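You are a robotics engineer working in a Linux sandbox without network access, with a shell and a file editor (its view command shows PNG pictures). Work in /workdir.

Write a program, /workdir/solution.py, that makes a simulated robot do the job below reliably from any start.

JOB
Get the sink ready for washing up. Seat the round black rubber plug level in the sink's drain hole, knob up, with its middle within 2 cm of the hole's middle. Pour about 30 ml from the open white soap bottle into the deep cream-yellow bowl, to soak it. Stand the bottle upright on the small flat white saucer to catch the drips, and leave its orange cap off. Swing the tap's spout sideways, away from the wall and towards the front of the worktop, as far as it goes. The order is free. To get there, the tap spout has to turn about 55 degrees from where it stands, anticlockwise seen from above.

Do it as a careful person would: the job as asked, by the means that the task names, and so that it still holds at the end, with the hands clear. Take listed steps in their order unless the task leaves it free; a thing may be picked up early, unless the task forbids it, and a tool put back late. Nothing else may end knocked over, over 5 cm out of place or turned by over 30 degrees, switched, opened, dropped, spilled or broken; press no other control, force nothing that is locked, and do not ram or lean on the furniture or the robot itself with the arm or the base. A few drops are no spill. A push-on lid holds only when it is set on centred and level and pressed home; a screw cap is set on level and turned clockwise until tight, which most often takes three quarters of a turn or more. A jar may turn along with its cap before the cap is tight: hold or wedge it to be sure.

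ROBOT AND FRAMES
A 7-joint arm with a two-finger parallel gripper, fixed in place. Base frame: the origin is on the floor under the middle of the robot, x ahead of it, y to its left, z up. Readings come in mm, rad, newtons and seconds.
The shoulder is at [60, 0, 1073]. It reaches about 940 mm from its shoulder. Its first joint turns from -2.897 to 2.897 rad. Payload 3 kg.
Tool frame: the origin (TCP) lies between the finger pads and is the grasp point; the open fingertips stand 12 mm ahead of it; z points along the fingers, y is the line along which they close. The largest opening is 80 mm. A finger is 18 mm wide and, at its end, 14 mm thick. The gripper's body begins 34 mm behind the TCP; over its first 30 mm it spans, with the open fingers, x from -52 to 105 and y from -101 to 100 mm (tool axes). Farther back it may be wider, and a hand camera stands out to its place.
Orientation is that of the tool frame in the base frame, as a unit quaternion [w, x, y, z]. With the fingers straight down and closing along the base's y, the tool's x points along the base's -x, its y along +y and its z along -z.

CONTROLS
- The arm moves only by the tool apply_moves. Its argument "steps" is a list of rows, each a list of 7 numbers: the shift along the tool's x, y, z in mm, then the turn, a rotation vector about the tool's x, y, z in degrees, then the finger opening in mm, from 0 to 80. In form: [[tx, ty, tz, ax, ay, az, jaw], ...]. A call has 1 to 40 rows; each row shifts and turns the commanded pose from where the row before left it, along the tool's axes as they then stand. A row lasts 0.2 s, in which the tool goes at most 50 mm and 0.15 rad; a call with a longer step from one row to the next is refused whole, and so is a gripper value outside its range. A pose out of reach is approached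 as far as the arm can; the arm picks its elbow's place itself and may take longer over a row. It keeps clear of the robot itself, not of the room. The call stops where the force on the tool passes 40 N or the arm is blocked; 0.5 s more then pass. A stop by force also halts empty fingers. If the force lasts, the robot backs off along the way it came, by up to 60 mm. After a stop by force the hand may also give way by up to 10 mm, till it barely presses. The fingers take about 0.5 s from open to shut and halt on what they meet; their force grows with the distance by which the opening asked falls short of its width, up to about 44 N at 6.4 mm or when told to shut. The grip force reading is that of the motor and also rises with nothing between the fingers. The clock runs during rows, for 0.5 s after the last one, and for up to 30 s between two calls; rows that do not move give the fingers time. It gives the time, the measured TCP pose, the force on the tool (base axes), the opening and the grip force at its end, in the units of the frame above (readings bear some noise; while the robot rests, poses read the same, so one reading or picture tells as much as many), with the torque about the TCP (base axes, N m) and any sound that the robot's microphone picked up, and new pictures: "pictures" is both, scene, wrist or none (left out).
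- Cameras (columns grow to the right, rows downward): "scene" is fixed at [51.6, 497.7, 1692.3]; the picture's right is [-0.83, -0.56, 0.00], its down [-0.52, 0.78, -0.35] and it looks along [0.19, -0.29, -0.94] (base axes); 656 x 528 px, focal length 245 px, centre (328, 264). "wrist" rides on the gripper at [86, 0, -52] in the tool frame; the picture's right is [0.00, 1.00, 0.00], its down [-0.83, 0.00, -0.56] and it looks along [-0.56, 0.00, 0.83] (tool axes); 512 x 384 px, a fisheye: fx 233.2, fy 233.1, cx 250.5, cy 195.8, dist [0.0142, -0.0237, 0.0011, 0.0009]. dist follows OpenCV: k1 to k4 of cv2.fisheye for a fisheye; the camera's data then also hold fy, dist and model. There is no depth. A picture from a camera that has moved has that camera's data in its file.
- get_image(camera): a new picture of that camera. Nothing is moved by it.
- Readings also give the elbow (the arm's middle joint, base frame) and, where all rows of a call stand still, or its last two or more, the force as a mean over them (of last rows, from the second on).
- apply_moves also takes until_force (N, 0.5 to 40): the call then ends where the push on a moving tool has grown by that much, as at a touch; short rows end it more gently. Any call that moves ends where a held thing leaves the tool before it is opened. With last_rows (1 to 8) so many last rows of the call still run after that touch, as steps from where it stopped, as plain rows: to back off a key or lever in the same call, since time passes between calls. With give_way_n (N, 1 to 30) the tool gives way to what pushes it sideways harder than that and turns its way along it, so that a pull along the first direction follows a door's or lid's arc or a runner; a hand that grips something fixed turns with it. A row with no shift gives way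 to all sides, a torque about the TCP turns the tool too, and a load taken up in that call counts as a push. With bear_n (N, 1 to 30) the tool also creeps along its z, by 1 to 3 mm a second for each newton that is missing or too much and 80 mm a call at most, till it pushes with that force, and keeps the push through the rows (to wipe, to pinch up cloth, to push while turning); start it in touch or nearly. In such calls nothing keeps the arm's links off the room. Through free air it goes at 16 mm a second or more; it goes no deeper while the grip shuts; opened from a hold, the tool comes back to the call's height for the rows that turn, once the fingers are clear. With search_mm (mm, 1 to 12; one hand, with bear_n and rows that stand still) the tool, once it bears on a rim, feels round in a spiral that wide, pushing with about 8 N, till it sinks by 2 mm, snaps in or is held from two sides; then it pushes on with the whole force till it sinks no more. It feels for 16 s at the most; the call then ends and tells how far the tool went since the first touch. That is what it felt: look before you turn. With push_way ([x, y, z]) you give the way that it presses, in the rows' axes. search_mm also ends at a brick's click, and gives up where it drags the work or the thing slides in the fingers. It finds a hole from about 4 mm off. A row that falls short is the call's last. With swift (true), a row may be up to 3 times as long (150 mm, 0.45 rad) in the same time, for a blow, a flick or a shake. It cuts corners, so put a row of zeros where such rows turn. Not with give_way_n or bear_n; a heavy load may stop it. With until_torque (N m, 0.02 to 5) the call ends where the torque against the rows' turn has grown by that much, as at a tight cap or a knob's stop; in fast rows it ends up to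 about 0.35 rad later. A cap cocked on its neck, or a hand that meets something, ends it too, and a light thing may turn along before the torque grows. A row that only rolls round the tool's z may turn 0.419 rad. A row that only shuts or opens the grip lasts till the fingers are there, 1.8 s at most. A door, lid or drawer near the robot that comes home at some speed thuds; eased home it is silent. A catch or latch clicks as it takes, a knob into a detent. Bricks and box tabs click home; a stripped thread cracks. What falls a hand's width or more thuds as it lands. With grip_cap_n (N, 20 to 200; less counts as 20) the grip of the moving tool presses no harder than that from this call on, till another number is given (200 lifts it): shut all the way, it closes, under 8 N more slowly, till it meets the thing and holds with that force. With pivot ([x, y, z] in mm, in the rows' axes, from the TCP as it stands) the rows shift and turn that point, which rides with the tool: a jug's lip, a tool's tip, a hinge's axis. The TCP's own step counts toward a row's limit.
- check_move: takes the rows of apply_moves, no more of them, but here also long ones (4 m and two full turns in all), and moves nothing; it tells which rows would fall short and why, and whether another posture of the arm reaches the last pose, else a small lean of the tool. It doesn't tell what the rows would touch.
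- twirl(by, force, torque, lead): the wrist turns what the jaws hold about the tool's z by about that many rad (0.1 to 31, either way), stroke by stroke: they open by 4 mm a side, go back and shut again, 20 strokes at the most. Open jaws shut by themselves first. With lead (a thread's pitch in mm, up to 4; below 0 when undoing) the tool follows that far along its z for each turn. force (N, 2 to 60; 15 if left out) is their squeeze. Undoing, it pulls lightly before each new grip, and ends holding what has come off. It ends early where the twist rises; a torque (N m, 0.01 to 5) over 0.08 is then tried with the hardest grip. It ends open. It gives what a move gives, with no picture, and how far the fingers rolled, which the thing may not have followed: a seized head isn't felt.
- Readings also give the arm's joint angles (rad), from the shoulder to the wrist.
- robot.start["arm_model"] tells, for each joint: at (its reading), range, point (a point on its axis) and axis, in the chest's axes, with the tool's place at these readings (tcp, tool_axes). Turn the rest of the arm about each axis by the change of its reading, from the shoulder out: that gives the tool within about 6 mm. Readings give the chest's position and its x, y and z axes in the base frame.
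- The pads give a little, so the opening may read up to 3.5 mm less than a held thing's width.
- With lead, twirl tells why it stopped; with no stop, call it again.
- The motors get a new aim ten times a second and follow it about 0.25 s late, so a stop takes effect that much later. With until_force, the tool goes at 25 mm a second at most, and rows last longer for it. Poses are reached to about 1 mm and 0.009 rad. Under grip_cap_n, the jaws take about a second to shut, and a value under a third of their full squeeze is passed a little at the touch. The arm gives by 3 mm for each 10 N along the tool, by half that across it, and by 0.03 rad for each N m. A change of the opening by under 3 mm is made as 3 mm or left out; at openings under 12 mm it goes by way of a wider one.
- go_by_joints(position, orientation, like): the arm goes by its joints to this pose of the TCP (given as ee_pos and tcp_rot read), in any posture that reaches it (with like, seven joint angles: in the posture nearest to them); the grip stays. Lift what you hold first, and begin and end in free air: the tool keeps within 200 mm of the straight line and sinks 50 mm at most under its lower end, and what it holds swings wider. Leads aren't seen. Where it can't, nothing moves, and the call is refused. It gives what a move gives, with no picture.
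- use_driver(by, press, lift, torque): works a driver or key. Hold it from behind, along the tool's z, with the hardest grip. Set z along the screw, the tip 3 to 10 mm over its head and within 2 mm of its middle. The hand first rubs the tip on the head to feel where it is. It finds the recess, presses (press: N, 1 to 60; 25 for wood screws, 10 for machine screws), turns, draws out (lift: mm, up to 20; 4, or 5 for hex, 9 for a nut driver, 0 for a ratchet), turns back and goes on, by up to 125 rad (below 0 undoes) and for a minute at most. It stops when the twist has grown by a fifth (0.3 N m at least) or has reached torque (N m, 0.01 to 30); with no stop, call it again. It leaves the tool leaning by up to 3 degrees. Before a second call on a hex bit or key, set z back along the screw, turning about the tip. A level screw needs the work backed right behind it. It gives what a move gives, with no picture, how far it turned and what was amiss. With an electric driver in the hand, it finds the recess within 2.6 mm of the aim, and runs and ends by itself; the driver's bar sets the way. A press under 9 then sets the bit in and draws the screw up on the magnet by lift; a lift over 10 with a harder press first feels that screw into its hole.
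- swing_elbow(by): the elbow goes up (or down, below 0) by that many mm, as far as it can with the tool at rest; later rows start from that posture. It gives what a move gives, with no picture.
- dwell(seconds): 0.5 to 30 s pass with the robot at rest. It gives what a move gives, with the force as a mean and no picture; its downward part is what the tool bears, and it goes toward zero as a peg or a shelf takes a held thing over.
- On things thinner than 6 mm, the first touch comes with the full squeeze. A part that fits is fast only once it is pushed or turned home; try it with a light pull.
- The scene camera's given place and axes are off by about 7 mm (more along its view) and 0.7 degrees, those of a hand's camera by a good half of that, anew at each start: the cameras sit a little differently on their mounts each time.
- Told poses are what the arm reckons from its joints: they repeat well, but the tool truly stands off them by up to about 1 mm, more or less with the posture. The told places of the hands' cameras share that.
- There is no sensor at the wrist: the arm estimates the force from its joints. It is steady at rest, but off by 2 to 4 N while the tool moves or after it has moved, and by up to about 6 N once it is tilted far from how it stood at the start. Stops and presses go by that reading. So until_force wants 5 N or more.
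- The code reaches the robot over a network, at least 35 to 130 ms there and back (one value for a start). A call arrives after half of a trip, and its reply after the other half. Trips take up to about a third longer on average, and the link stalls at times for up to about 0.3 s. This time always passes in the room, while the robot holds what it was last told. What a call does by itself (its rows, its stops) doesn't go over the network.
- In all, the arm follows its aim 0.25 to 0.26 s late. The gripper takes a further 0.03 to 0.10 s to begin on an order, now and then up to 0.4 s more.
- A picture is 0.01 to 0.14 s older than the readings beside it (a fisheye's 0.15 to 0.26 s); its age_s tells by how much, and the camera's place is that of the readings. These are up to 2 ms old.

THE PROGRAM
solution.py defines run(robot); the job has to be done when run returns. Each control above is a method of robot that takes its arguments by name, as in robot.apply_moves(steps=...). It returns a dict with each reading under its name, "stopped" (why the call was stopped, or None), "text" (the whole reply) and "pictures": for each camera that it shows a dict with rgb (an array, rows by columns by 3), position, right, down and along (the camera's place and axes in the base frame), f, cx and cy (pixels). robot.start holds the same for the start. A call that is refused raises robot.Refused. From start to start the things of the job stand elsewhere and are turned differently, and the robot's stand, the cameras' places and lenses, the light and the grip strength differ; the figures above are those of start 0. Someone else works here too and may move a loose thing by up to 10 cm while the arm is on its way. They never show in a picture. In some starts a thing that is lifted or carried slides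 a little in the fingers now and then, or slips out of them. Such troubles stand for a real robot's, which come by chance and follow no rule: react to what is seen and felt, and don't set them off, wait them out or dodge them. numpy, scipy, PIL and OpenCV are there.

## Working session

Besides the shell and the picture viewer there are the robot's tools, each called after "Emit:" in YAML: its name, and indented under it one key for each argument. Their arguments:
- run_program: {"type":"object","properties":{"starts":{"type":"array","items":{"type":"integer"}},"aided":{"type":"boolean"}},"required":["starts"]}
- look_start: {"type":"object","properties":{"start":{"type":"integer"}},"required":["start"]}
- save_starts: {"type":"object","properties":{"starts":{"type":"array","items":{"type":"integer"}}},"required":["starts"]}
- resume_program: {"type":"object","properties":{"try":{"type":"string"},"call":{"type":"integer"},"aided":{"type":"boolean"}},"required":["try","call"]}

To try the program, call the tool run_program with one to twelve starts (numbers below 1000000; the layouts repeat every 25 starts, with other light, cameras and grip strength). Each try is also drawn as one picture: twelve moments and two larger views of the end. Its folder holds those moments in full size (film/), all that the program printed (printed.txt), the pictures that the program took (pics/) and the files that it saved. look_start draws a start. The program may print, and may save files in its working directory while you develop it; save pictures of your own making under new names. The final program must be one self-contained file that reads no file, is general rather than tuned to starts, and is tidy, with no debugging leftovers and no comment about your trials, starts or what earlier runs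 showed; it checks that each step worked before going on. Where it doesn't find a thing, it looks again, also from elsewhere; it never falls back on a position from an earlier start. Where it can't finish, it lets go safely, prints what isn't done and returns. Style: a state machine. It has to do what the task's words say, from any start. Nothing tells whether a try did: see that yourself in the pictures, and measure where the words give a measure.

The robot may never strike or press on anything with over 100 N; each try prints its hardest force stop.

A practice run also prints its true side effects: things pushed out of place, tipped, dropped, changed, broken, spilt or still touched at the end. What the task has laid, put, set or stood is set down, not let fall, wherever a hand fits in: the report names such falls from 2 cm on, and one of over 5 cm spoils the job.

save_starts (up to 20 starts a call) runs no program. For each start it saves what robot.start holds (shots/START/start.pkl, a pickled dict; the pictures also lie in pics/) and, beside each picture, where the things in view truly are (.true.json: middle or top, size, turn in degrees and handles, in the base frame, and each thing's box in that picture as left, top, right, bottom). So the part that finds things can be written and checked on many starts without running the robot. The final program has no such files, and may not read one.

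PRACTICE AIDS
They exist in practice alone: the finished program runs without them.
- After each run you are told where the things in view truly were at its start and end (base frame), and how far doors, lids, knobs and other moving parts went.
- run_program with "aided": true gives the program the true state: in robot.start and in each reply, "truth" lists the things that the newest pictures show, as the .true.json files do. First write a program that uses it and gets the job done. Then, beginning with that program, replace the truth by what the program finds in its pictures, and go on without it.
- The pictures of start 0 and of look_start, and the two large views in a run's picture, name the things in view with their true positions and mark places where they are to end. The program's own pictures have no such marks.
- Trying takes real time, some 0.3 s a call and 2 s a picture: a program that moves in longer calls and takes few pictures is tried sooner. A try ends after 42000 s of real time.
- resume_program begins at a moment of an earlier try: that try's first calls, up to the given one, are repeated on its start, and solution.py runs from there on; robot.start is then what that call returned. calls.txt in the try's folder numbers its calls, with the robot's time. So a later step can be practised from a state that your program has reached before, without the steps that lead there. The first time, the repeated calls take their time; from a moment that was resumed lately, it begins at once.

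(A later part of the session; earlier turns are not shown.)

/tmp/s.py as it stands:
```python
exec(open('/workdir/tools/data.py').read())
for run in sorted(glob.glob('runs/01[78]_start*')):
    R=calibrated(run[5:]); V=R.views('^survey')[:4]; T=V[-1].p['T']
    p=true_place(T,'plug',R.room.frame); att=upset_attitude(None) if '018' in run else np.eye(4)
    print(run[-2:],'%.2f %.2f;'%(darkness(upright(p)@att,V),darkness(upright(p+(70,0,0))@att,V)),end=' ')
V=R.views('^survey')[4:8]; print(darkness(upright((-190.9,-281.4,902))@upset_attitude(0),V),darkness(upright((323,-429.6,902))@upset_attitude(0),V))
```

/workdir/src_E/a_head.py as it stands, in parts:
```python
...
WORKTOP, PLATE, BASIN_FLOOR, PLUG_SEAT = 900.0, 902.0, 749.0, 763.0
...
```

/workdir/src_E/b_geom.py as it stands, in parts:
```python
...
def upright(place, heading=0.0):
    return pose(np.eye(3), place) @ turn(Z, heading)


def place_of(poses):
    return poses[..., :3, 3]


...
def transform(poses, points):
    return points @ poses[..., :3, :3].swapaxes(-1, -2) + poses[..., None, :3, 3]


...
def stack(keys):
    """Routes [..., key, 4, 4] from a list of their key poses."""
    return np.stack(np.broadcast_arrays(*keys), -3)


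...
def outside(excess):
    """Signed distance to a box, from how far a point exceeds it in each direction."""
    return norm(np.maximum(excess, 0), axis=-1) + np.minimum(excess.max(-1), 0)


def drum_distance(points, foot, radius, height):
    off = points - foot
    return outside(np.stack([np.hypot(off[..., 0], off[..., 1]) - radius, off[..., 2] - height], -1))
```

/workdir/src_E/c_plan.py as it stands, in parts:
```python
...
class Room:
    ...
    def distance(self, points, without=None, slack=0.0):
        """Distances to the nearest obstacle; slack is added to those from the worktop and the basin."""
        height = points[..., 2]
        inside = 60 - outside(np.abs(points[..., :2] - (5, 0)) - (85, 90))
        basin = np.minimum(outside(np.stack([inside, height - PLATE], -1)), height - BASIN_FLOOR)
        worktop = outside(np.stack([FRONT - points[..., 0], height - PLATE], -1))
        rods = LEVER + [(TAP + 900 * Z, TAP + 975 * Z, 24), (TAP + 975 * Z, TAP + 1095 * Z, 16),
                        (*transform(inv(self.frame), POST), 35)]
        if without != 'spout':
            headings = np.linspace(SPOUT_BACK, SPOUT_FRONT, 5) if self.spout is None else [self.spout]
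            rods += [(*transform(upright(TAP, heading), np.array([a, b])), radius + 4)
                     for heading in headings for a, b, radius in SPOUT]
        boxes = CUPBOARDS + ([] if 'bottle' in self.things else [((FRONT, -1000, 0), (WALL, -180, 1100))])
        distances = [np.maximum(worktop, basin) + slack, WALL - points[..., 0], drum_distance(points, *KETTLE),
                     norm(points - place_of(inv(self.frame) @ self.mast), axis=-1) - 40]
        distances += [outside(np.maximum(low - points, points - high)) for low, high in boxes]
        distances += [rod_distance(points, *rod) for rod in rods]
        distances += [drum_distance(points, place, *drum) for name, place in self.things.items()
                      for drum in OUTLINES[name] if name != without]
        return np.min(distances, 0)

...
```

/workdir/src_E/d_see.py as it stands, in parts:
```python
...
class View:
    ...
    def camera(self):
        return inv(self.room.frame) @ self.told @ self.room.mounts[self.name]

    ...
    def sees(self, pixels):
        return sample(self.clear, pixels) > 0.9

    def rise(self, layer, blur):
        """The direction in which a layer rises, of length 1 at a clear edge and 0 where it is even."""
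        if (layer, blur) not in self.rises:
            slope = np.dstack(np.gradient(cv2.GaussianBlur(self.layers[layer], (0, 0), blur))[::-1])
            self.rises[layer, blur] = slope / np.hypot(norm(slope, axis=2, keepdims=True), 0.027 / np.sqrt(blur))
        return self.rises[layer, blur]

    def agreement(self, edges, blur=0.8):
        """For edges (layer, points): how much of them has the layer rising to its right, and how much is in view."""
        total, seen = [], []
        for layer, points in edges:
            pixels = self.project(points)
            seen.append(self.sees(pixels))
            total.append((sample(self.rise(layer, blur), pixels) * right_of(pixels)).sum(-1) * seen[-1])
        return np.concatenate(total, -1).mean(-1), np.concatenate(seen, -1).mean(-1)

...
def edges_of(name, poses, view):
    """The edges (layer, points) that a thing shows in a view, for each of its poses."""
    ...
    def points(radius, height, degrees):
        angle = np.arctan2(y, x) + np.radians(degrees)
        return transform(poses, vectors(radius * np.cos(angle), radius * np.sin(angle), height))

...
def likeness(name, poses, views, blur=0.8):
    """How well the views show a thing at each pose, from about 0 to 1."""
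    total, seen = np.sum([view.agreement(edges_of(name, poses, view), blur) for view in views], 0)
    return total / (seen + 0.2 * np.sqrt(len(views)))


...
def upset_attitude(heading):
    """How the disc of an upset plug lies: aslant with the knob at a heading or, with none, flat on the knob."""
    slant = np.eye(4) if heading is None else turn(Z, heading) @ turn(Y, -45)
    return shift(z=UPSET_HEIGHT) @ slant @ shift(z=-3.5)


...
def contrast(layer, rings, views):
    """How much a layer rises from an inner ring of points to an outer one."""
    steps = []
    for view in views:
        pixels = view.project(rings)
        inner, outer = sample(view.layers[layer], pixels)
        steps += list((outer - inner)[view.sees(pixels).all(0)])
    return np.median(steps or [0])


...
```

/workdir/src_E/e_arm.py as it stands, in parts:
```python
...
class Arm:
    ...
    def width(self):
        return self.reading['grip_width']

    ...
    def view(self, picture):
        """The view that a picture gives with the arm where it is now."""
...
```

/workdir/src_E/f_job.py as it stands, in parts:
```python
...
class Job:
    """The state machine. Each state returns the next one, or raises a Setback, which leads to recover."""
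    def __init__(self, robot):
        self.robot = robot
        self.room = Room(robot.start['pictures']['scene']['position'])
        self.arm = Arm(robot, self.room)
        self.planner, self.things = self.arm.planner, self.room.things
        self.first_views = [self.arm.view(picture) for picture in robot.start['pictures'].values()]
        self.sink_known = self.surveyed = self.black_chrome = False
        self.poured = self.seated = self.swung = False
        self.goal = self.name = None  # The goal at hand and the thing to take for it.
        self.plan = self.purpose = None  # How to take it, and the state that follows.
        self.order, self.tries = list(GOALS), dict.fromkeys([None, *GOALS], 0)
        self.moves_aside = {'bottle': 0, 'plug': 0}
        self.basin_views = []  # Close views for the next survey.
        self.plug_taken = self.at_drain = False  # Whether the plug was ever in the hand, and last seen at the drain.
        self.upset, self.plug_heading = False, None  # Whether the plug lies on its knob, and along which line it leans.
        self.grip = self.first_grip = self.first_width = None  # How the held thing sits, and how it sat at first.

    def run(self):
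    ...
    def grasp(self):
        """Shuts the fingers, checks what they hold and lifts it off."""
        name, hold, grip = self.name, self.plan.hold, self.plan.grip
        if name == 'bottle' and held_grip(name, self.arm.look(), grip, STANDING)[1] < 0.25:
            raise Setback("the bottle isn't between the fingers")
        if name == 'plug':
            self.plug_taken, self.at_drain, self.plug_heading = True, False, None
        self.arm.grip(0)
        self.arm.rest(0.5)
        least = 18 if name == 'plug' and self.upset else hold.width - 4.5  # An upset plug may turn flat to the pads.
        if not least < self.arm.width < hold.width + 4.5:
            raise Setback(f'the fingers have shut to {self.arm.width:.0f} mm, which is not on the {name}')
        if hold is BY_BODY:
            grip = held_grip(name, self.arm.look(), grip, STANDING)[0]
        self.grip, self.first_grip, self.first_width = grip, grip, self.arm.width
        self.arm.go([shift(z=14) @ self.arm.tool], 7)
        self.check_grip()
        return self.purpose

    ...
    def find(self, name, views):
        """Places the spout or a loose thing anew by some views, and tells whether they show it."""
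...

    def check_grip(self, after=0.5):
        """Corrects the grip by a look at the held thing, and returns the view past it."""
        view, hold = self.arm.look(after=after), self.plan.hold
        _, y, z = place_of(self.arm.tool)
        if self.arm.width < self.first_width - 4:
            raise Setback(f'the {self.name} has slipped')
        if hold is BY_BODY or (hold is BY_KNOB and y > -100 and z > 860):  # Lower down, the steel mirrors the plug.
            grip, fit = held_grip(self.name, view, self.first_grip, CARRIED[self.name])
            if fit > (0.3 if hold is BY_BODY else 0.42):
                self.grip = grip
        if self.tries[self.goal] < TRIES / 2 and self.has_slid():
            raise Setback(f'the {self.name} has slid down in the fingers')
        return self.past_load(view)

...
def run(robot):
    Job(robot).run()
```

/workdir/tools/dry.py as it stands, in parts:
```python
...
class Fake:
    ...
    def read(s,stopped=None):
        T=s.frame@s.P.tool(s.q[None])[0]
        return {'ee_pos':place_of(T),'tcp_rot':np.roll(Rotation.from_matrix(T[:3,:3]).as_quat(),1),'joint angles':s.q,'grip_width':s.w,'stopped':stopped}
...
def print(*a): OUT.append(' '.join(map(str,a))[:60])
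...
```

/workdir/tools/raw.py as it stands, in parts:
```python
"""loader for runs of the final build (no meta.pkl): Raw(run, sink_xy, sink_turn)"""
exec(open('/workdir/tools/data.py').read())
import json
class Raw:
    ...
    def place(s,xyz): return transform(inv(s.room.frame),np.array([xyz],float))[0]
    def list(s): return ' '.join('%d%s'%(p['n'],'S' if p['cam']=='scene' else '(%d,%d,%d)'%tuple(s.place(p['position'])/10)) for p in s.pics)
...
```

```bash
cd /workdir && export OMP_NUM_THREADS=1 OPENBLAS_NUM_THREADS=1 && cat runs/039_start130/printed.txt | head -30; cat tools/t_survey.py; cat tools/data.py | head -30; cat exp/x_drop.py; cat tools/b.sh
```

```text
Poured about 28 ml.
seat_plug: stopped in row 8: the held thing left the tool; the commanded pose is now the measured one
grasp: the plug has slipped
Not done: seating the plug
exec(open('/workdir/tools/raw.py').read()); exec(compile(open('/workdir/src/f_job.py').read(),'f_job','exec'))
for s in sys.argv[1:]:
    R=calibrated('034_start'+s); T=R.pics[-1]['T']; G=[[]]
    for p in [p for p in R.pics if p['tag'] in('survey','more')]:
        G[-1].append(p)
        if p['cam']=='scene': G.append([])
    black=chrome_is_black([R.view(p) for p in G[0]]); o=[]
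    for g,ps in enumerate(G[:-1]):
        V=[R.view(p) for p in ps]; j=Job.__new__(Job); j.room=R.room; j.things={}; j.seated=j.swung=j.plug_taken=j.at_drain=j.upset=False; j.basin_views=[]; j.black_chrome=black; t=time.process_time()
        ok={n:j.find(n,V) for n in ['spout',*GROUNDS]}
        o.append(' '.join('-' if not k else '%.0f'%R.room.spout if n=='spout' else '%.0f'%norm((j.things[n]-true_place(T,n,R.room.frame))[:2]) for n,k in ok.items())+' UPSET'*j.upset+' (%.0fs)'%(time.process_time()-t))
    print(s,black,' | '.join(o),flush=True)
import sys,pickle,glob,re,time; sys.path.insert(0,'/workdir/tools')
from mont import mont; import show, common
for f in ('a_head','b_geom','c_plan','d_see','e_arm'): exec(compile(open(f'/workdir/src/{f}.py').read(),f,'exec'))
np.set_printoptions(precision=1,suppress=True,linewidth=200)
NAMES={'bottle':'dish soap bottle','bowl':'yellow cereal bowl','saucer':'saucer','plug':'sink plug','cap':'lid'}
def true_frame(T): k=T['kitchen sink bowl']; return upright([*k['top'][:2],0],k['yaw']+180)
def true_place(T,name,frame): x=T[NAMES[name]]; return transform(inv(frame),np.array([[*x['centre'][:2],x['foot_top_z'][0]]]))[0]
class Run:
    def __init__(s,run):
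        s.run=run; s.room=Room((0,0,0))
        if isinstance(run,int):
            d,T=common.load(run); s.start=d; s.pics=[dict(p,cam=c,tag='start',tool=tool_in(d),q=d['joint angles'],width=d['grip_width'],T=T) for c,p in d['pictures'].items()]
        elif run.startswith('008'):
            D=pickle.load(open(f'/workdir/runs/{run}/pics.pkl','rb')); s.start=common.load(int(run[9:]))[0]
            s.pics=[dict(p,tool=tool_in(dict(ee_pos=p['ee'],tcp_rot=p['rot'])),width=80) for p in D['pics']]
            T={}
            for p in s.pics: T.update(p['T'] if isinstance(p['T'],dict) else {x['name']:x for x in p['T']}); p['T']=dict(T)
        else:
            M=s.M=show.pics(run); s.start=M['start']; s.pics=[p for p in M['pics'] if 'file' in p]
        s.frame=true_frame(s.pics[-1]['T']) if s.pics[-1]['T'] else s.M['frame']; s.planner=Planner(s.start,s.room)
        s.room.mast=pose(np.eye(3),[p for p in s.pics if p['cam']=='scene'][0]['position'])
    def view(s,p):
        if 'rgb' not in p: p['rgb']=cv2.imread(p['file'])[...,::-1].copy()
        tool=inv(s.room.frame)@p['tool']
        if p['cam']=='wrist': b=sight_balls(p['width']); balls=(transform(tool,b[:,:3]),b[:,3])
        else: c,r=s.planner.balls(np.array([p['q']]),p['width']); balls=(c[0],r+12)
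        v=View(p,s.room,p['tool'],balls); v.p=p; return v
    def views(s,rx): return [s.view(p) for p in s.pics if re.search(rx,p['tag']+' '+p['cam'])]
def draw(v,edges=(),scale=1,mask=True,crop=None):
    im=v.lens['rgb'][...,::-1].copy()
DROPS=[1]
_seat=Job.seat_plug
def seat_plug(self):
    if not DROPS: return _seat(self)
    DROPS.pop(); rng=np.random.default_rng(int(abs(self.robot.start['pictures']['scene']['position'][0])*10))
    routes=self.goal_routes(); route=routes[self.start_route(routes)]
    self.carry([route[1]]); self.carry([shift(0,rng.uniform(-60,0))@route[1]])
    self.arm.go([self.arm.tool@turn(Y,rng.uniform(10,25)*np.sign(self.plan.grip[1,1])*-1)]); log('DROP'); self.arm.grip(44); self.grip=None
    raise Setback('dropped')
Job.seat_plug=seat_plug
def before(job): job.order=['plug','spout']
#!/bin/sh
cd /workdir; python - "$@" <<'P'
import sys
parts=[open('src/%s.py'%f).read().strip('\n') for f in ('a_head','b_geom','c_plan','d_see','e_arm','f_job')]+[open(f).read().strip('\n') for f in sys.argv[1:]]
open('solution.py','w').write('\n\n\n'.join(parts)+'\n')
P
python -m py_compile solution.py
```

```bash
cd /workdir && export OMP_NUM_THREADS=1 OPENBLAS_NUM_THREADS=1 && python - <<'P'
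import re
def sub(f,a,b):
    s=open(f).read(); assert s.count(a)==1,(f,a,s.count(a)); open(f,'w').write(s.replace(a,b))
sub('src/b_geom.py','''def drum_distance(points''','''def basin_radius(points):
    """How far points lie, seen from above, from the rectangle round which the basin's walls run."""
    return outside(np.abs(points[..., :2] - (5, 0)) - (85, 90))


def drum_distance(points''')
sub('src/c_plan.py','''        inside = 60 - outside(np.abs(points[..., :2] - (5, 0)) - (85, 90))
        basin = np.minimum(outside(np.stack([inside, height - PLATE], -1)), height - BASIN_FLOOR)
''','''        basin = np.minimum(outside(np.stack([60 - basin_radius(points), height - PLATE], -1)), height - BASIN_FLOOR)
''')
sub('src/d_see.py','''    def rise(self, layer, blur):''','''    def past_rim(self, points):
        """Whether the basin's rim leaves points in sight."""
        way = place_of(self.camera) - points
        crossing = points + way * (PLATE - points[..., 2:]) / np.maximum(way[..., 2:], 1)
        return (points[..., 2] > PLATE - 50) | (self.camera[2, 3] < PLATE) | (basin_radius(crossing) < 73)

    def rise(self, layer, blur):''')
sub('src/d_see.py','''            seen.append(self.sees(pixels))
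''','''            seen.append(self.sees(pixels) & self.past_rim(points))
''')
sub('src/d_see.py','''        steps += list((outer - inner)[view.sees(pixels).all(0)])''','''        steps += list((outer - inner)[(view.sees(pixels) & view.past_rim(rings)).all(0)])''')
sub('src/f_job.py','''        least = 18 if name == 'plug' and self.upset else hold.width - 4.5  # An upset plug may turn flat to the pads.
        if not least < self.arm.width < hold.width + 4.5:''','''        if not self.least_width(hold.width) < self.arm.width < hold.width + 4.5:''')
sub('src/f_job.py','''        if self.arm.width < self.first_width - 4:''','''        if self.arm.width < self.least_width(self.first_width):''')
sub('src/f_job.py','''    def check_grip(self, after=0.5):''','''    def least_width(self, width):
        """How far the fingers may shut on a thing of some width. An upset plug may turn flat to the pads."""
        return 18 if self.name == 'plug' and self.upset else width - 4.5

    def check_grip(self, after=0.5):''')
P
sed -n 1,400p runs/039_start130/calls.txt | tail -90 | cut -c1-220 | head -70
```

```text
197 279.9 s go_by_joints
198 281.0 s dwell
199 281.1 s get_image
200 283.1 s go_by_joints
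201 285.6 s go_by_joints
202 286.7 s dwell
203 286.8 s get_image
204 287.9 s dwell
205 288.0 s get_image
206 306.8 s apply_moves
207 309.5 s go_by_joints
208 312.2 s go_by_joints
209 314.4 s go_by_joints
210 315.8 s go_by_joints
211 317.3 s go_by_joints
212 322.0 s apply_moves
213 323.4 s apply_moves
214 324.5 s dwell
215 325.5 s apply_moves
216 334.1 s apply_moves
217 336.9 s apply_moves
218 339.0 s apply_moves
219 340.8 s apply_moves
220 346.9 s apply_moves
221 349.2 s go_by_joints
222 351.3 s go_by_joints
223 353.1 s go_by_joints
224 354.8 s go_by_joints
225 357.8 s apply_moves
226 358.8 s apply_moves
227 359.8 s apply_moves
228 360.8 s apply_moves
229 363.6 s apply_moves
230 365.0 s apply_moves
231 366.1 s dwell
232 367.1 s apply_moves
233 368.2 s dwell
234 368.3 s get_image
235 369.9 s dwell
236 371.0 s apply_moves
237 372.2 s apply_moves
238 389.1 s apply_moves
239 390.3 s apply_moves
240 392.2 s go_by_joints
241 395.4 s apply_moves
242 396.5 s dwell
243 396.6 s get_image
244 400.6 s apply_moves
245 403.9 s go_by_joints
246 407.0 s go_by_joints
247 408.1 s dwell
248 408.2 s get_image
249 410.8 s go_by_joints
250 412.2 s go_by_joints
251 413.3 s dwell
252 413.4 s get_image
253 416.3 s go_by_joints
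254 418.2 s go_by_joints
255 419.3 s dwell
256 419.4 s get_image
257 420.5 s dwell
258 420.6 s get_image
259 442.0 s go_by_joints
260 443.7 s go_by_joints
261 444.8 s dwell
262 444.9 s get_image
263 446.6 s go_by_joints
264 448.0 s go_by_joints
265 449.1 s dwell
266 449.2 s get_image
```

```bash
cd /workdir && export OMP_NUM_THREADS=1 OPENBLAS_NUM_THREADS=1 && cat > /tmp/v2.py <<'P'
exec(open('/workdir/tools/raw.py').read()); exec(compile(open('/workdir/src/f_job.py').read(),'f_job','exec'))
R=Raw('039_start130',(82,750),-135); t=R.place((84,624,749)); print(t)
print(R.list()[-700:])
for ns in ([286,291,295,297],[302,306,310,312],[317,321,325,327],[286,291,295,297,302,306,310,312],[286,291,295,297,302,306,310,312,317,321,325,327]):
  for bv in ([281],[]):
    V=[R.view(n) for n in ns]; j=Job.__new__(Job); j.room=R.room; j.things={}; j.seated=j.swung=j.at_drain=j.upset=False; j.plug_taken=True; j.basin_views=[R.view(n) for n in bv]; j.black_chrome=False; t0=time.process_time()
    for n in ('bowl','saucer','bottle'): j.find(n,V)
    ok=j.find('plug',V); P=upright(j.things['plug'])@(upset_attitude(j.plug_heading) if j.upset else np.eye(4)) if 'plug' in j.things else None
    print(ns,bv,ok,j.things.get('plug'),j.upset,getattr(j,'plug_heading',None),P is not None and round(likeness('plug',P,V+j.basin_views),2),'%.0fs'%(time.process_time()-t0),flush=True)
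P
python /tmp/v2.py
```

```text
[-87.5 -89.5 749. ]
 105(-3,-46,105) 109(-3,-46,105) 112(-3,-46,104) 116(-3,-46,104) 119(-3,-45,104) 123(-3,-45,104) 126(-3,-45,104) 130(-3,-45,104) 133(-3,-45,104) 137(-3,-46,103) 140(-3,-45,103) 144(-3,-45,104) 147(-3,-45,103) 150(-3,-45,104) 154(-3,-46,106) 157(-3,-47,111) 161(-3,-48,116) 165(-9,-84,118) 168S 171(-10,-84,113) 178(-13,-88,113) 181(-17,-91,115) 192(-15,-26,111) 195(-15,-26,108) 198(-15,-26,104) 201(-14,-26,101) 208(-13,-26,97) 211(-13,-17,97) 222(-9,5,93) 227(-25,-14,128) 232(-25,-64,125) 236(-8,-36,132) 238S 271(1,0,81) 281(7,4,95) 286(-25,-14,128) 291(-25,-64,125) 295(-8,-36,132) 297S 302(-24,-19,128) 306(-24,-59,125) 310(-16,-45,131) 312S 317(-24,-9,128) 321(-24,-69,125) 325(0,-42,132) 327S
[286, 291, 295, 297] [281] True [-93.9 -99.5 749. ] True None 0.55 21s
[286, 291, 295, 297] [] True [-92.5 -97.4 749. ] True 60.0 0.75 19s
[302, 306, 310, 312] [281] True [-87.5 -97.2 749. ] False None 0.59 21s
[302, 306, 310, 312] [] True [-92.9 -97.5 749. ] True 60.0 0.68 18s
[317, 321, 325, 327] [281] True [-85.6 -99.4 749. ] False None 0.54 21s
[317, 321, 325, 327] [] True [-92.2 -97.  749. ] True 60.0 0.76 18s
[286, 291, 295, 297, 302, 306, 310, 312] [281] True [-92.5 -95.5 749. ] True None 0.62 38s
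[286, 291, 295, 297, 302, 306, 310, 312] [] True [-93.1 -97.5 749. ] True 60.0 0.78 35s
[286, 291, 295, 297, 302, 306, 310, 312, 317, 321, 325, 327] [281] True [-94.  -97.3 749. ] True 60.0 0.68 55s
[286, 291, 295, 297, 302, 306, 310, 312, 317, 321, 325, 327] [] True [-92.9 -97.4 749. ] True 60.0 0.82 56s
```

```bash
cd /workdir && export OMP_NUM_THREADS=1 OPENBLAS_NUM_THREADS=1 && ls runs | grep 034; timeout 550 python tools/t_survey.py $(ls runs | grep '^034_start' | grep -v png | sed 's/034_start//')
```

```text
034_start102
034_start110
034_start122
034_start224
034_start233
034_start234
034_start248
034_start264
034_start281
034_start292
034_start297
034_start35
102 True 134 2 0 3 2 2 (7s) | 134 2 1 2 1 1 (8s) | 134 2 0 1 1 1 (8s)
110 True 134 3 2 3 1 1 (8s) | 134 2 1 2 1 - UPSET (32s) | 134 0 1 3 4 1 (9s)
122 True 134 0 1 1 1 2 (32s) | 134 0 1 1 2 2 (33s) | 134 1 1 1 2 2 (32s)
224 True 134 2 2 2 1 0 (31s) | 134 1 1 1 1 1 (31s) | 135 0 2 2 1 0 (32s)
233 False 134 2 3 1 2 1 (8s) | 134 2 3 2 2 1 (8s) | 134 1 3 2 1 1 (8s)
234 False 134 1 1 0 1 1 (8s) | 134 1 1 0 1 1 (8s) | 134 1 1 1 1 1 (8s)
248 False 135 2 1 1 1 1 (9s) | 135 2 1 1 1 1 (7s) | 135 2 1 0 1 1 (7s)
264 True 134 1 1 2 1 0 (8s) | 134 0 1 0 0 1 (8s) | 134 1 1 1 1 0 (8s)
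281 False 135 2 1 1 1 0 (7s) | 134 1 1 1 1 0 (7s) | 135 1 1 0 1 1 (7s)
292 True 134 1 1 0 1 1 (7s) | 134 0 1 1 2 1 (30s) | 135 1 1 1 2 1 (10s)
297 True 134 2 2 1 1 1 (10s) | 134 2 1 2 1 1 (37s) | 134 1 1 0 1 1 (31s)
35 True 134 2 2 1 0 1 (8s) | 134 1 1 1 1 1 (32s) | 134 1 1 2 1 0 (9s)
```

```bash
cd /workdir && export OMP_NUM_THREADS=1 OPENBLAS_NUM_THREADS=1 && cat exp/dev.py exp/x_resume.py; mkdir -p /tmp/E && for f in raw data t_survey; do sed 's#/workdir/src/#/workdir/src_E/#g; s#/workdir/tools/raw.py#/tmp/E/raw.py#; s#/workdir/tools/data.py#/tmp/E/data.py#' tools/$f.py > /tmp/E/$f.py; done; python /tmp/E/t_survey.py 110
```

```text
# ======== development wrapper
import pickle, traceback, time as _time
NAMES={'bottle':'dish soap bottle','bowl':'yellow cereal bowl','saucer':'saucer','plug':'sink plug','cap':'lid'}
np.set_printoptions(precision=1,suppress=True,linewidth=220)
LOG=open('log.txt','w',buffering=1); _print=print
def log(*a): _print(*a,file=LOG)
def print(*a): log('PRINT',*a); _print(*[str(x)[:110] for x in a])
class Spy:
    def __init__(s,robot):
        s.robot=robot; s.start=robot.start; s.Refused=robot.Refused; s.T={}; s.pics=[]; s.tag='start'; s.job=None; s.n=0; s.calls=0; s.true=None; s.note(robot.start,'start')
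    def K(s): return s.job.room.frame if s.job else np.eye(4)
    def note(s,r,what):
        for x in r.get('truth') or []: s.T[x['name']]=x
        if s.true is None and 'kitchen sink bowl' in s.T:
            k=s.T['kitchen sink bowl']; s.true=upright([*k['top'][:2],0],k['yaw']+180)
        if 'ee_pos' in r: s.last=r
        r0=s.last; t=inv(s.K())@tool_in(r0)
        if what[:5] not in('dwell',) or r.get('stopped'): log(s.calls,s.tag,what,'t',r0['time'],'p',place_of(t),'z',(t[:3,2]*100).round().astype(int),'F',s.K()[:3,:3].T@r0['force'],'w',r0['grip_width'],r0['gripper_force'],('q %s'%np.degrees(r0['joint angles']).round().astype(int)) if what[:5]=='go_by' else '','pic%d'%s.n if r.get('pictures') else '','STOP '+r['stopped'] if r.get('stopped') else '')
        for c,p in (r.get('pictures') or {}).items():
            d={k:v for k,v in p.items() if k!='rgb'}; d.update(cam=c,n=s.n,tag=s.tag,tool=tool_in(r0),q=r0['joint angles'],width=r0['grip_width'],time=r0['time'],T=dict(s.T),seen=[x['name'] for x in r.get('truth') or []])
            if s.job: d.update(grip=s.job.grip,name=s.job.name,things={k:v.copy() for k,v in s.job.things.items()})
            s.pics.append(d)
        if r.get('pictures'): s.n+=1
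    def __getattr__(s,name):
        def call(**kw):
            try: r=getattr(s.robot,name)(**kw)
            except s.Refused as e: log('REFUSED',name,e); raise
            s.calls+=1; s.note(r,name[:5]+str(len(kw.get('steps',[])))); return r
        return call
    def place(s,name):
        if NAMES.get(name) not in s.T: return None
        x=s.T[NAMES[name]]; return transform(inv(s.K()),np.array([[*x['centre'][:2],x['foot_top_z'][0]]]))[0]
SPY=None
def wrap_state(name):
    f=getattr(Job,name)
    def g(self):
        SPY.tag=name; log('STATE',name,self.goal,*([{k:v.round().astype(int).tolist() for k,v in self.things.items()},self.room.spout] if name=='plan_grasp' else [])); t=_time.process_time()
        try: return f(self)
        finally:
            log('CPU',name,round(_time.process_time()-t,1))
            if name=='plan_grasp' and self.plan: log('PLAN',[k for k,v in globals().items() if v is self.plan.hold][0],self.plan.heading,round(self.plan.cost,1),self.plan.grip[:3,2],'roll',self.plan.grip[1,1].round())
            if name in('survey','find_sink') and SPY.true is not None: e=inv(SPY.true)@self.room.frame; log('FRAME err',place_of(e),round(heading_of(e),2),place_of(self.room.mounts['wrist']))
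    g.__name__=name; setattr(Job,name,g)
for _n in 'find_sink survey choose plan_grasp close_in grasp move_clear pour stand_bottle follow_saucer seat_plug inspect_drain swing_spout recover'.split(): wrap_state(_n)
def wrap_fn(name,fmt):
    f=globals()[name]
    def g(*a,**k):
        r=f(*a,**k); log('  ',name,*fmt(r,*a)); return r
    globals()[name]=g
wrap_fn('search',lambda r,name,views,*a:(name,len(views),r[0],'%.2f'%r[1],'true',SPY.place(name.split()[-1])))
wrap_fn('held_grip',lambda r,name,view,grip,spans:(name,place_of(grip@inv(r[0])),'piv %.1f'%np.degrees(rotvec_of(grip@inv(r[0]))[1]),'%.2f'%r[1]))
wrap_fn('plug_at_drain',lambda r,v:(place_of(r[0]@shift(z=13.5)),'tilt %.0f %.2f dark %.2f'%(tilt_of(r[0]),r[1],darkness(r[0],v)),'true',SPY.place('plug'),SPY.T.get('sink plug',{}).get('tilt')))
wrap_fn('chrome_is_black',lambda r,v:(r,))
wrap_fn('spout_heading',lambda r,v:(r[0],'%.2f'%r[1]))
wrap_fn('soap_in_bowl',lambda r,v,b:('%.1f'%r,b))
wrap_fn('neck_warmth',lambda r,v,b,s:('%.2f'%r,'tilt %.1f'%np.degrees(np.arccos(b[2,2]))))
wrap_fn('settle_sink',lambda r,*a:('%.2f'%r,))
wrap_fn('sink_guess',lambda r,*a:('%.2f'%r[1],))
_lower=Job.lower
def lower(self,over):
    h=_lower(self,over); log('TOUCH',self.name,round(h,1),'true',SPY.place(self.name)); after_lower(self); return h
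Job.lower=lower
def after_lower(job): pass
def before(job): pass
def after(job): pass
def run(robot):
    global SPY
    SPY=Spy(robot); job=None
    try:
        job=SPY.job=Job(SPY); before(job); job.run(); after(job)
    except Exception: log(traceback.format_exc()); _print(traceback.format_exc()[-400:])
    pickle.dump(dict(pics=SPY.pics,frame=job.room.frame,mounts=job.room.mounts,start={k:v for k,v in robot.start.items() if k!='pictures'}),open('meta.pkl','wb'))
AM={'at': [0.51644, -0.35622, 0.06597, 1.83748, 0.02321, 1.65998, 0.58015], 'range': [[-2.86234, 2.86234], [-1.72788, 1.72788], [-2.86234, 2.86234], [0.10472, 3.03687], [-2.86234, 2.86234], [-0.57596, 3.12414], [-3.64774, 2.07694]], 'point': [[60.0, 0.0, 0.0], [60.0, 0.0, 0.0], [-35.8, -54.4, 296.2], [28.6, -11.6, 324.9], [341.3, 195.7, 441.1], [341.3, 195.7, 441.1], [414.8, 244.0, 334.0]], 'axis': [[0.0, 0.0, 1.0], [-0.4938, 0.8696, 0.0], [-0.3032, -0.1722, 0.9372], [-0.5465, 0.8371, -0.023], [0.8329, 0.5462, 0.0887], [-0.5484, 0.8362, 0.0001], [-0.0004, -0.0001, -1.0]], 'slides': [False, False, False, False, False, False, False], 'tcp': [414.8, 244.0, 234.0], 'tool_axes': [[-1.0, -0.0003, 0.0004], [-0.0003, 1.0, -0.0001], [-0.0004, -0.0001, -1.0]]}
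_spy_init=Spy.__init__
def spy_init(s,robot):
    start=dict(robot.start); log('keys',list(start),list(start.get('pictures') or {}))
    start.setdefault('arm_model',AM)
    start['pictures']={c:robot.get_image(camera=c)['pictures'][c] for c in ('scene','wrist')}
    class R:
        Refused=robot.Refused
        def __getattr__(self,n): return start if n=='start' else getattr(robot,n)
    _spy_init(s,R())
Spy.__init__=spy_init
def before(job): job.poured=True
110 True 134 3 2 3 1 1 (6s) | 134 2 1 2 1 - UPSET (22s) | 134 0 1 3 4 1 (6s)
```

```bash
cd /workdir && export OMP_NUM_THREADS=1 OPENBLAS_NUM_THREADS=1 && python - <<'P'
def sub(f,a,b):
    s=open(f).read(); assert s.count(a)==1,(f,a,s.count(a)); open(f,'w').write(s.replace(a,b))
sub('src/d_see.py','''    def rise(self, layer, blur):''','''    def faces(self, poses):
        """Whether things at some poses are seen from their upper side, rather than edge-on or from below."""
        eye = transform(inv(poses), place_of(self.camera)[None])[..., 0, :]
        return eye[..., 2] > 0.2 * norm(eye, axis=-1)

    def rise(self, layer, blur):''')
sub('src/d_see.py','''    total, seen = np.sum([view.agreement(edges_of(name, poses, view), blur) for view in views], 0)
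''','''    total, seen = sum(np.array(view.agreement(edges_of(name, poses, view), blur)) * view.faces(poses) for view in views)
''')
P
awk 'length>120' src/*.py; python /tmp/v2.py | tail -10
```

```text
[286, 291, 295, 297] [281] True [-94.  -97.3 749. ] True 60.0 0.73 27s
[286, 291, 295, 297] [] True [-92.5 -97.4 749. ] True 60.0 0.75 23s
[302, 306, 310, 312] [281] True [-94.3 -97.5 749. ] True 60.0 0.65 28s
[302, 306, 310, 312] [] True [-92.9 -97.5 749. ] True 60.0 0.68 23s
[317, 321, 325, 327] [281] True [-93.5 -97.1 749. ] True 60.0 0.73 25s
[317, 321, 325, 327] [] True [-92.2 -97.  749. ] True 60.0 0.76 20s
[286, 291, 295, 297, 302, 306, 310, 312] [281] True [-94.  -97.5 749. ] True 60.0 0.77 44s
[286, 291, 295, 297, 302, 306, 310, 312] [] True [-93.1 -97.5 749. ] True 60.0 0.78 40s
[286, 291, 295, 297, 302, 306, 310, 312, 317, 321, 325, 327] [281] True [-93.6 -97.4 749. ] True 60.0 0.81 65s
[286, 291, 295, 297, 302, 306, 310, 312, 317, 321, 325, 327] [] True [-92.9 -97.4 749. ] True 60.0 0.82 65s
```

```bash
cd /workdir && export OMP_NUM_THREADS=1 OPENBLAS_NUM_THREADS=1 && ls runs | grep 038; grep -h -E "STATE|search plug|DROP|PRINT|PLAN" runs/038_start108/log.txt | awk '!/search/ || /749/' | cut -c1-140 | head -60
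```

```text
038_start10
038_start102
038_start108
038_start117
038_start121
038_start224
038_start3
038_start35
STATE find_sink None
STATE survey None
   search plug 4 [  9.9  -2.2 749. ] 0.44 true [  77.2 -239.1  902. ]
STATE choose None
STATE plan_grasp plug {'bowl': [-68, -365, 902], 'saucer': [-102, -661, 900], 'bottle': [72, -386, 902], 'cap': [143, -502, 902], 'plug': [7
PLAN BY_KNOB_ASLANT -37.5 27.4 [ 0.8  0.  -0.6] roll -1.0
STATE close_in plug
STATE grasp plug
STATE move_clear plug
STATE choose plug
STATE plan_grasp plug {'bowl': [-68, -365, 902], 'saucer': [-102, -661, 900], 'bottle': [72, -386, 902], 'cap': [143, -502, 902], 'plug': [-
PLAN BY_KNOB -75.0 9.3 [ 0.2  0.  -1. ] roll 1.0
STATE close_in plug
STATE grasp plug
DROP
PRINT seat_plug: dropped
STATE recover plug
STATE inspect_drain None
STATE survey None
   search plug 5 [-75.  -96.7 749. ] 0.49 true [-77.5 -96.7 729. ]
   search plug 5 [ -84.6 -100.9  749. ] 0.43 true [-77.5 -96.7 729. ]
   search plug 5 [-79.8 -99.2 749. ] 0.35 true [-77.5 -96.7 729. ]
   search plug 5 [-79.4 -94.7 749. ] 0.39 true [-77.5 -96.7 729. ]
   search plug 5 [-80.2 -95.3 749. ] 0.43 true [-77.5 -96.7 729. ]
   search plug 5 [-82.2 -96.1 749. ] 0.45 true [-77.5 -96.7 729. ]
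   search plug 5 [-81.5 -94.2 749. ] 0.49 true [-77.5 -96.7 729. ]
   search plug 5 [-85.1 -99.2 749. ] 0.44 true [-77.5 -96.7 729. ]
   search plug 5 [-83.1 -98.7 749. ] 0.55 true [-77.5 -96.7 729. ]
   search plug 5 [ -83.2 -100.   749. ] 0.55 true [-77.5 -96.7 729. ]
   search plug 5 [ -83.4 -100.9  749. ] 0.38 true [-77.5 -96.7 729. ]
   search plug 5 [ -4.4 -14.  749. ] 0.32 true [-77.5 -96.7 729. ]
   search plug 5 [-89.6 -97.6 749. ] 0.30 true [-77.5 -96.7 729. ]
   search plug 5 [ -83.6 -100.4  749. ] 0.30 true [-77.5 -96.7 729. ]
STATE choose None
STATE swing_spout spout
STATE choose spout
STATE plan_grasp plug {'bowl': [-68, -365, 902], 'saucer': [-102, -661, 900], 'bottle': [72, -386, 902], 'cap': [143, -502, 902], 'plug': [-
PLAN BY_RIM 48.0 36.5 [-0.8  0.  -0.6] roll 1.0
STATE close_in plug
STATE grasp plug
PRINT grasp: the fingers have shut to 29 mm, which is not on the plug
STATE recover plug
STATE inspect_drain None
STATE survey None
   search plug 5 [-62.4 -86.2 749. ] 0.54 true [-64.7 -88.3 729. ]
   search plug 5 [-70.8 -84.8 749. ] 0.46 true [-64.7 -88.3 729. ]
   search plug 5 [107.7 -73.2 749. ] 0.38 true [-64.7 -88.3 729. ]
   search plug 5 [-63.5 -83.5 749. ] 0.34 true [-64.7 -88.3 729. ]
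   search plug 5 [-68.3 -78.  749. ] 0.41 true [-64.7 -88.3 729. ]
   search plug 5 [-68.  -82.9 749. ] 0.51 true [-64.7 -88.3 729. ]
   search plug 5 [-70.7 -83.2 749. ] 0.57 true [-64.7 -88.3 729. ]
   search plug 5 [-70.2 -84.7 749. ] 0.68 true [-64.7 -88.3 729. ]
   search plug 5 [-71.  -85.4 749. ] 0.43 true [-64.7 -88.3 729. ]
   search plug 5 [-71.8 -84.8 749. ] 0.38 true [-64.7 -88.3 729. ]
   search plug 5 [-72.1 -85.7 749. ] 0.38 true [-64.7 -88.3 729. ]
   search plug 5 [-71.1 -88.2 749. ] 0.39 true [-64.7 -88.3 729. ]
   search plug 5 [-69.2 -87.9 749. ] 0.38 true [-64.7 -88.3 729. ]
   search plug 5 [-69.4 -84.5 749. ] 0.32 true [-64.7 -88.3 729. ]
STATE choose None
STATE plan_grasp plug {'bowl': [-69, -365, 902], 'saucer': [-104, -661, 900], 'bottle': [71, -384, 902], 'cap': [140, -503, 902], 'plug': [-
```

```bash
cd /workdir && tools/b.sh exp/dev.py exp/x_drop.py
```

```text
(no output)
```

Emit:
run_program:
  starts: [108,102,105,130,112,127]
  aided: true

```text
start 108: the program ran to its end; ended at 345 s after 208 calls; force stops 0; side effects: none; picture: runs/040_start108/film.png
truly, at the start (base frame, mm): sink plug middle [660.0, 424.0, 915.0], turned -76.0 degrees; kitchen sink bowl top [435.0, 537.0, 749.0], turned -135.0 degrees; dish soap bottle middle [759.0, 316.0, 996.0], turned -5.0 degrees; yellow cereal bowl middle [645.0, 231.0, 932.0], turned 48.0 degrees; saucer middle [831.0, -3.0, 912.0], turned 131.0 degrees; tap spout middle [607.0, 537.0, 1085.0], turned to 20.0 degrees (shut -10.0, open 75.0)
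truly, at the end (base frame, mm): sink plug middle [435.0, 538.0, 776.0], turned -1.0 degrees; kitchen sink bowl top [435.0, 537.0, 749.0], turned -135.0 degrees; dish soap bottle middle [759.0, 316.0, 996.0], turned -5.0 degrees; yellow cereal bowl middle [645.0, 231.0, 932.0], turned 48.0 degrees; saucer middle [831.0, -3.0, 912.0], turned 131.0 degrees; tap spout middle [639.0, 474.0, 1085.0], turned to 75.0 degrees (shut -10.0, open 75.0); kitchen tap lever middle [677.0, 466.0, 1000.0], turned to -0.0 degrees (shut 0.0, open 28.0); lid middle [891.0, 283.0, 910.0], turned -135.0 degrees
truly, parts that move: tap spout turns from -10 (shut) to 75 (open) degrees: 20 at the start, 18.8 to 75 on the way, 75 at the end; kitchen tap lever turns from 0 (shut) to 28 (open) degrees: -0 at the start, -0 to -0 on the way, -0 at the end; kettle lid turns from 0 (shut) to 80 (open) degrees: -0 at the start, -0 to -0 on the way, -0 at the end
seat_plug: dropped
All done.

start 102: the program ran to its end; ended at 344 s after 193 calls; force stops 0; side effects: none; picture: runs/040_start102/film.png
truly, at the start (base frame, mm): sink plug middle [432.0, 532.0, 915.0], turned 61.0 degrees; kitchen sink bowl top [223.0, 679.0, 749.0], turned -135.0 degrees; dish soap bottle middle [573.0, 521.0, 996.0], turned 51.0 degrees; yellow cereal bowl middle [431.0, 303.0, 932.0], turned 162.0 degrees; saucer middle [669.0, 33.0, 912.0], turned 152.0 degrees; tap spout middle [395.0, 678.0, 1085.0], turned to 20.0 degrees (shut -10.0, open 75.0)
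truly, at the end (base frame, mm): sink plug middle [225.0, 678.0, 776.0], turned -79.0 degrees; kitchen sink bowl top [223.0, 679.0, 749.0], turned -135.0 degrees; dish soap bottle middle [573.0, 521.0, 996.0], turned 51.0 degrees; yellow cereal bowl middle [431.0, 303.0, 932.0], turned 162.0 degrees; saucer middle [669.0, 33.0, 912.0], turned 152.0 degrees; tap spout middle [427.0, 615.0, 1085.0], turned to 75.0 degrees (shut -10.0, open 75.0); kitchen tap lever middle [465.0, 607.0, 1000.0], turned to -0.0 degrees (shut 0.0, open 28.0); lid middle [679.0, 424.0, 910.0], turned -135.0 degrees
truly, parts that move: tap spout turns from -10 (shut) to 75 (open) degrees: 20 at the start, 18.8 to 75 on the way, 75 at the end; kitchen tap lever turns from 0 (shut) to 28 (open) degrees: -0 at the start, -0 to -0 on the way, -0 at the end; kettle lid turns from 0 (shut) to 80 (open) degrees: -0 at the start, -0 to -0 on the way, -0 at the end
Once more: the plug has been moved.
seat_plug: dropped
All done.

start 105: the program ran to its end; ended at 536 s after 306 calls; force stops 0; side effects: none; picture: runs/040_start105/film.png
truly, at the start (base frame, mm): sink plug middle [242.0, 533.0, 915.0], turned 33.0 degrees; kitchen sink bowl top [82.0, 750.0, 749.0], turned -135.0 degrees; dish soap bottle middle [483.0, 538.0, 996.0], turned 41.0 degrees; yellow cereal bowl middle [397.0, 368.0, 932.0], turned 123.0 degrees; saucer middle [610.0, 103.0, 912.0], turned -162.0 degrees; tap spout middle [253.0, 749.0, 1085.0], turned to 20.0 degrees (shut -10.0, open 75.0)
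truly, at the end (base frame, mm): sink plug middle [82.0, 749.0, 776.0], turned 116.0 degrees; kitchen sink bowl top [82.0, 750.0, 749.0], turned -135.0 degrees; dish soap bottle middle [483.0, 538.0, 996.0], turned 41.0 degrees; yellow cereal bowl middle [397.0, 368.0, 932.0], turned 123.0 degrees; tap spout middle [286.0, 686.0, 1085.0], turned to 75.0 degrees (shut -10.0, open 75.0); kitchen tap lever middle [324.0, 678.0, 1000.0], turned to -0.0 degrees (shut 0.0, open 28.0); lid middle [537.0, 495.0, 910.0], turned -135.0 degrees
truly, parts that move: tap spout turns from -10 (shut) to 75 (open) degrees: 20 at the start, 20 to 75 on the way, 75 at the end; kitchen tap lever turns from 0 (shut) to 28 (open) degrees: -0 at the start, -0 to -0 on the way, -0 at the end; kettle lid turns from 0 (shut) to 80 (open) degrees: -0 at the start, -0 to -0 on the way, -0 at the end
seat_plug: dropped
swing_spout: stopped in row 4: the force on the tool changed by as much as was asked; the commanded pose now l
swing_spout: stopped in row 4: the force on the tool changed by as much as was asked; the commanded pose now l
swing_spout: stopped in row 5: the force on the tool changed by as much as was asked; the commanded pose now l
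All done.

start 130: the program ran to its end; ended at 945 s after 436 calls; force stops 0; side effects: none; picture: runs/040_start130/film.png
truly, at the start (base frame, mm): sink plug middle [242.0, 533.0, 915.0], turned 33.0 degrees; kitchen sink bowl top [82.0, 750.0, 749.0], turned -135.0 degrees; dish soap bottle middle [483.0, 538.0, 996.0], turned 41.0 degrees; yellow cereal bowl middle [397.0, 368.0, 932.0], turned 123.0 degrees; saucer middle [610.0, 103.0, 912.0], turned -162.0 degrees; tap spout middle [253.0, 749.0, 1085.0], turned to 20.0 degrees (shut -10.0, open 75.0)
truly, at the end (base frame, mm): sink plug middle [80.0, 749.0, 776.0], turned 4.0 degrees; kitchen sink bowl top [82.0, 750.0, 749.0], turned -135.0 degrees; dish soap bottle middle [483.0, 538.0, 996.0], turned 41.0 degrees; yellow cereal bowl middle [397.0, 368.0, 932.0], turned 123.0 degrees; saucer middle [610.0, 103.0, 912.0], turned -162.0 degrees; tap spout middle [286.0, 686.0, 1085.0], turned to 75.0 degrees (shut -10.0, open 75.0); kitchen tap lever middle [324.0, 678.0, 1000.0], turned to -0.0 degrees (shut 0.0, open 28.0); lid middle [537.0, 495.0, 910.0], turned -135.0 degrees
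truly, parts that move: tap spout turns from -10 (shut) to 75 (open) degrees: 20 at the start, 20 to 75 on the way, 75 at the end; kitchen tap lever turns from 0 (shut) to 28 (open) degrees: -0 at the start, -0 to -0 on the way, -0 at the end; sink cupboard door turns from 0 (shut) to 95 (open) degrees: 0 at the start, 0 to 0 on the way, 0 at the end; kettle lid turns from 0 (shut) to 80 (open) degrees: -0 at the start, -0 to -0 on the way, -0 at the end; dishwasher power button slides from 0 (shut) to 2 (open) mm: -0 at the start, -0 to -0 on the way, -0 at the end
Once more: the plug has been moved.
seat_plug: dropped
grasp: the plug has slipped
grasp: the plug has slipped
grasp: the plug has slipped
grasp: the plug has slipped
move_clear: stopped in row 6: the held thing left the tool; the commanded pose is now the measured one
All done.

start 112: the program ran to its end; ended at 801 s after 296 calls; force stops 0; side effects: sink plug tipped; sink plug was dropped, not set down; picture: runs/040_start112/film.png
truly, at the start (base frame, mm): sink plug middle [477.0, 385.0, 915.0], turned -94.0 degrees; kitchen sink bowl top [294.0, 537.0, 749.0], turned -135.0 degrees; dish soap bottle middle [641.0, 457.0, 996.0], turned -121.0 degrees; yellow cereal bowl middle [546.0, 156.0, 932.0], turned -125.0 degrees; saucer middle [891.0, -148.0, 912.0], turned -35.0 degrees; tap spout middle [465.0, 537.0, 1085.0], turned to 20.0 degrees (shut -10.0, open 75.0)
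truly, at the end (base frame, mm): sink plug middle [311.0, 373.0, 779.0], turned -151.0 degrees; kitchen sink bowl top [294.0, 537.0, 749.0], turned -135.0 degrees; dish soap bottle middle [641.0, 457.0, 996.0], turned -121.0 degrees; yellow cereal bowl middle [546.0, 156.0, 932.0], turned -125.0 degrees; saucer middle [891.0, -148.0, 912.0], turned -35.0 degrees; tap spout middle [498.0, 474.0, 1085.0], turned to 75.0 degrees (shut -10.0, open 75.0); kitchen tap lever middle [536.0, 466.0, 1000.0], turned to -0.0 degrees (shut 0.0, open 28.0); lid middle [749.0, 283.0, 910.0], turned -135.0 degrees
truly, parts that move: tap spout turns from -10 (shut) to 75 (open) degrees: 20 at the start, 20 to 75 on the way, 75 at the end; kitchen tap lever turns from 0 (shut) to 28 (open) degrees: -0 at the start, -0 to -0 on the way, -0 at the end; kettle lid turns from 0 (shut) to 80 (open) degrees: -0 at the start, -0 to -0 on the way, -0 at the end
seat_plug: dropped
plan_grasp: no grasp of the plug is in reach
plan_grasp: no grasp of the plug is in reach
plan_grasp: no grasp of the plug is in reach
plan_grasp: no grasp of the plug is in reach
plan_grasp: no grasp of the plug is in reach
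plan_grasp: no grasp of the plug is in reach
plan_grasp: no grasp of the plug is in reach
plan_grasp: no grasp of the plug is in reach
Not done: seating the plug

start 127: the program ran to its end; ended at 357 s after 217 calls; force stops 0; side effects: none; picture: runs/040_start127/film.png
truly, at the start (base frame, mm): sink plug middle [432.0, 533.0, 915.0], turned 61.0 degrees; kitchen sink bowl top [223.0, 679.0, 749.0], turned -135.0 degrees; dish soap bottle middle [573.0, 521.0, 996.0], turned 51.0 degrees; yellow cereal bowl middle [431.0, 303.0, 932.0], turned 162.0 degrees; saucer middle [669.0, 33.0, 912.0], turned 152.0 degrees; tap spout middle [395.0, 678.0, 1085.0], turned to 20.0 degrees (shut -10.0, open 75.0); kitchen tap lever middle [465.0, 607.0, 1000.0], turned to -0.0 degrees (shut 0.0, open 28.0)
truly, at the end (base frame, mm): sink plug middle [224.0, 678.0, 776.0], turned 79.0 degrees; kitchen sink bowl top [223.0, 679.0, 749.0], turned -135.0 degrees; dish soap bottle middle [573.0, 521.0, 996.0], turned 51.0 degrees; yellow cereal bowl middle [431.0, 303.0, 932.0], turned 162.0 degrees; saucer middle [669.0, 33.0, 912.0], turned 152.0 degrees; tap spout middle [427.0, 615.0, 1085.0], turned to 75.0 degrees (shut -10.0, open 75.0); kitchen tap lever middle [465.0, 607.0, 1000.0], turned to -0.0 degrees (shut 0.0, open 28.0); lid middle [679.0, 424.0, 910.0], turned -135.0 degrees
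truly, parts that move: tap spout turns from -10 (shut) to 75 (open) degrees: 20 at the start, 19 to 75 on the way, 75 at the end; kitchen tap lever turns from 0 (shut) to 28 (open) degrees: -0 at the start, -0 to -0 on the way, -0 at the end; kettle lid turns from 0 (shut) to 80 (open) degrees: -0 at the start, -0 to -0 on the way, -0 at the end; dishwasher program dial turns from 0 (shut) to 240 (open) degrees: 0 at the start, 0 to 0 on the way, 0 at the end; sink cupboard door turns from 0 (shut) to 95 (open) degrees: 0 at the start, 0 to 0 on the way, 0 at the end
seat_plug: dropped
All done.
```

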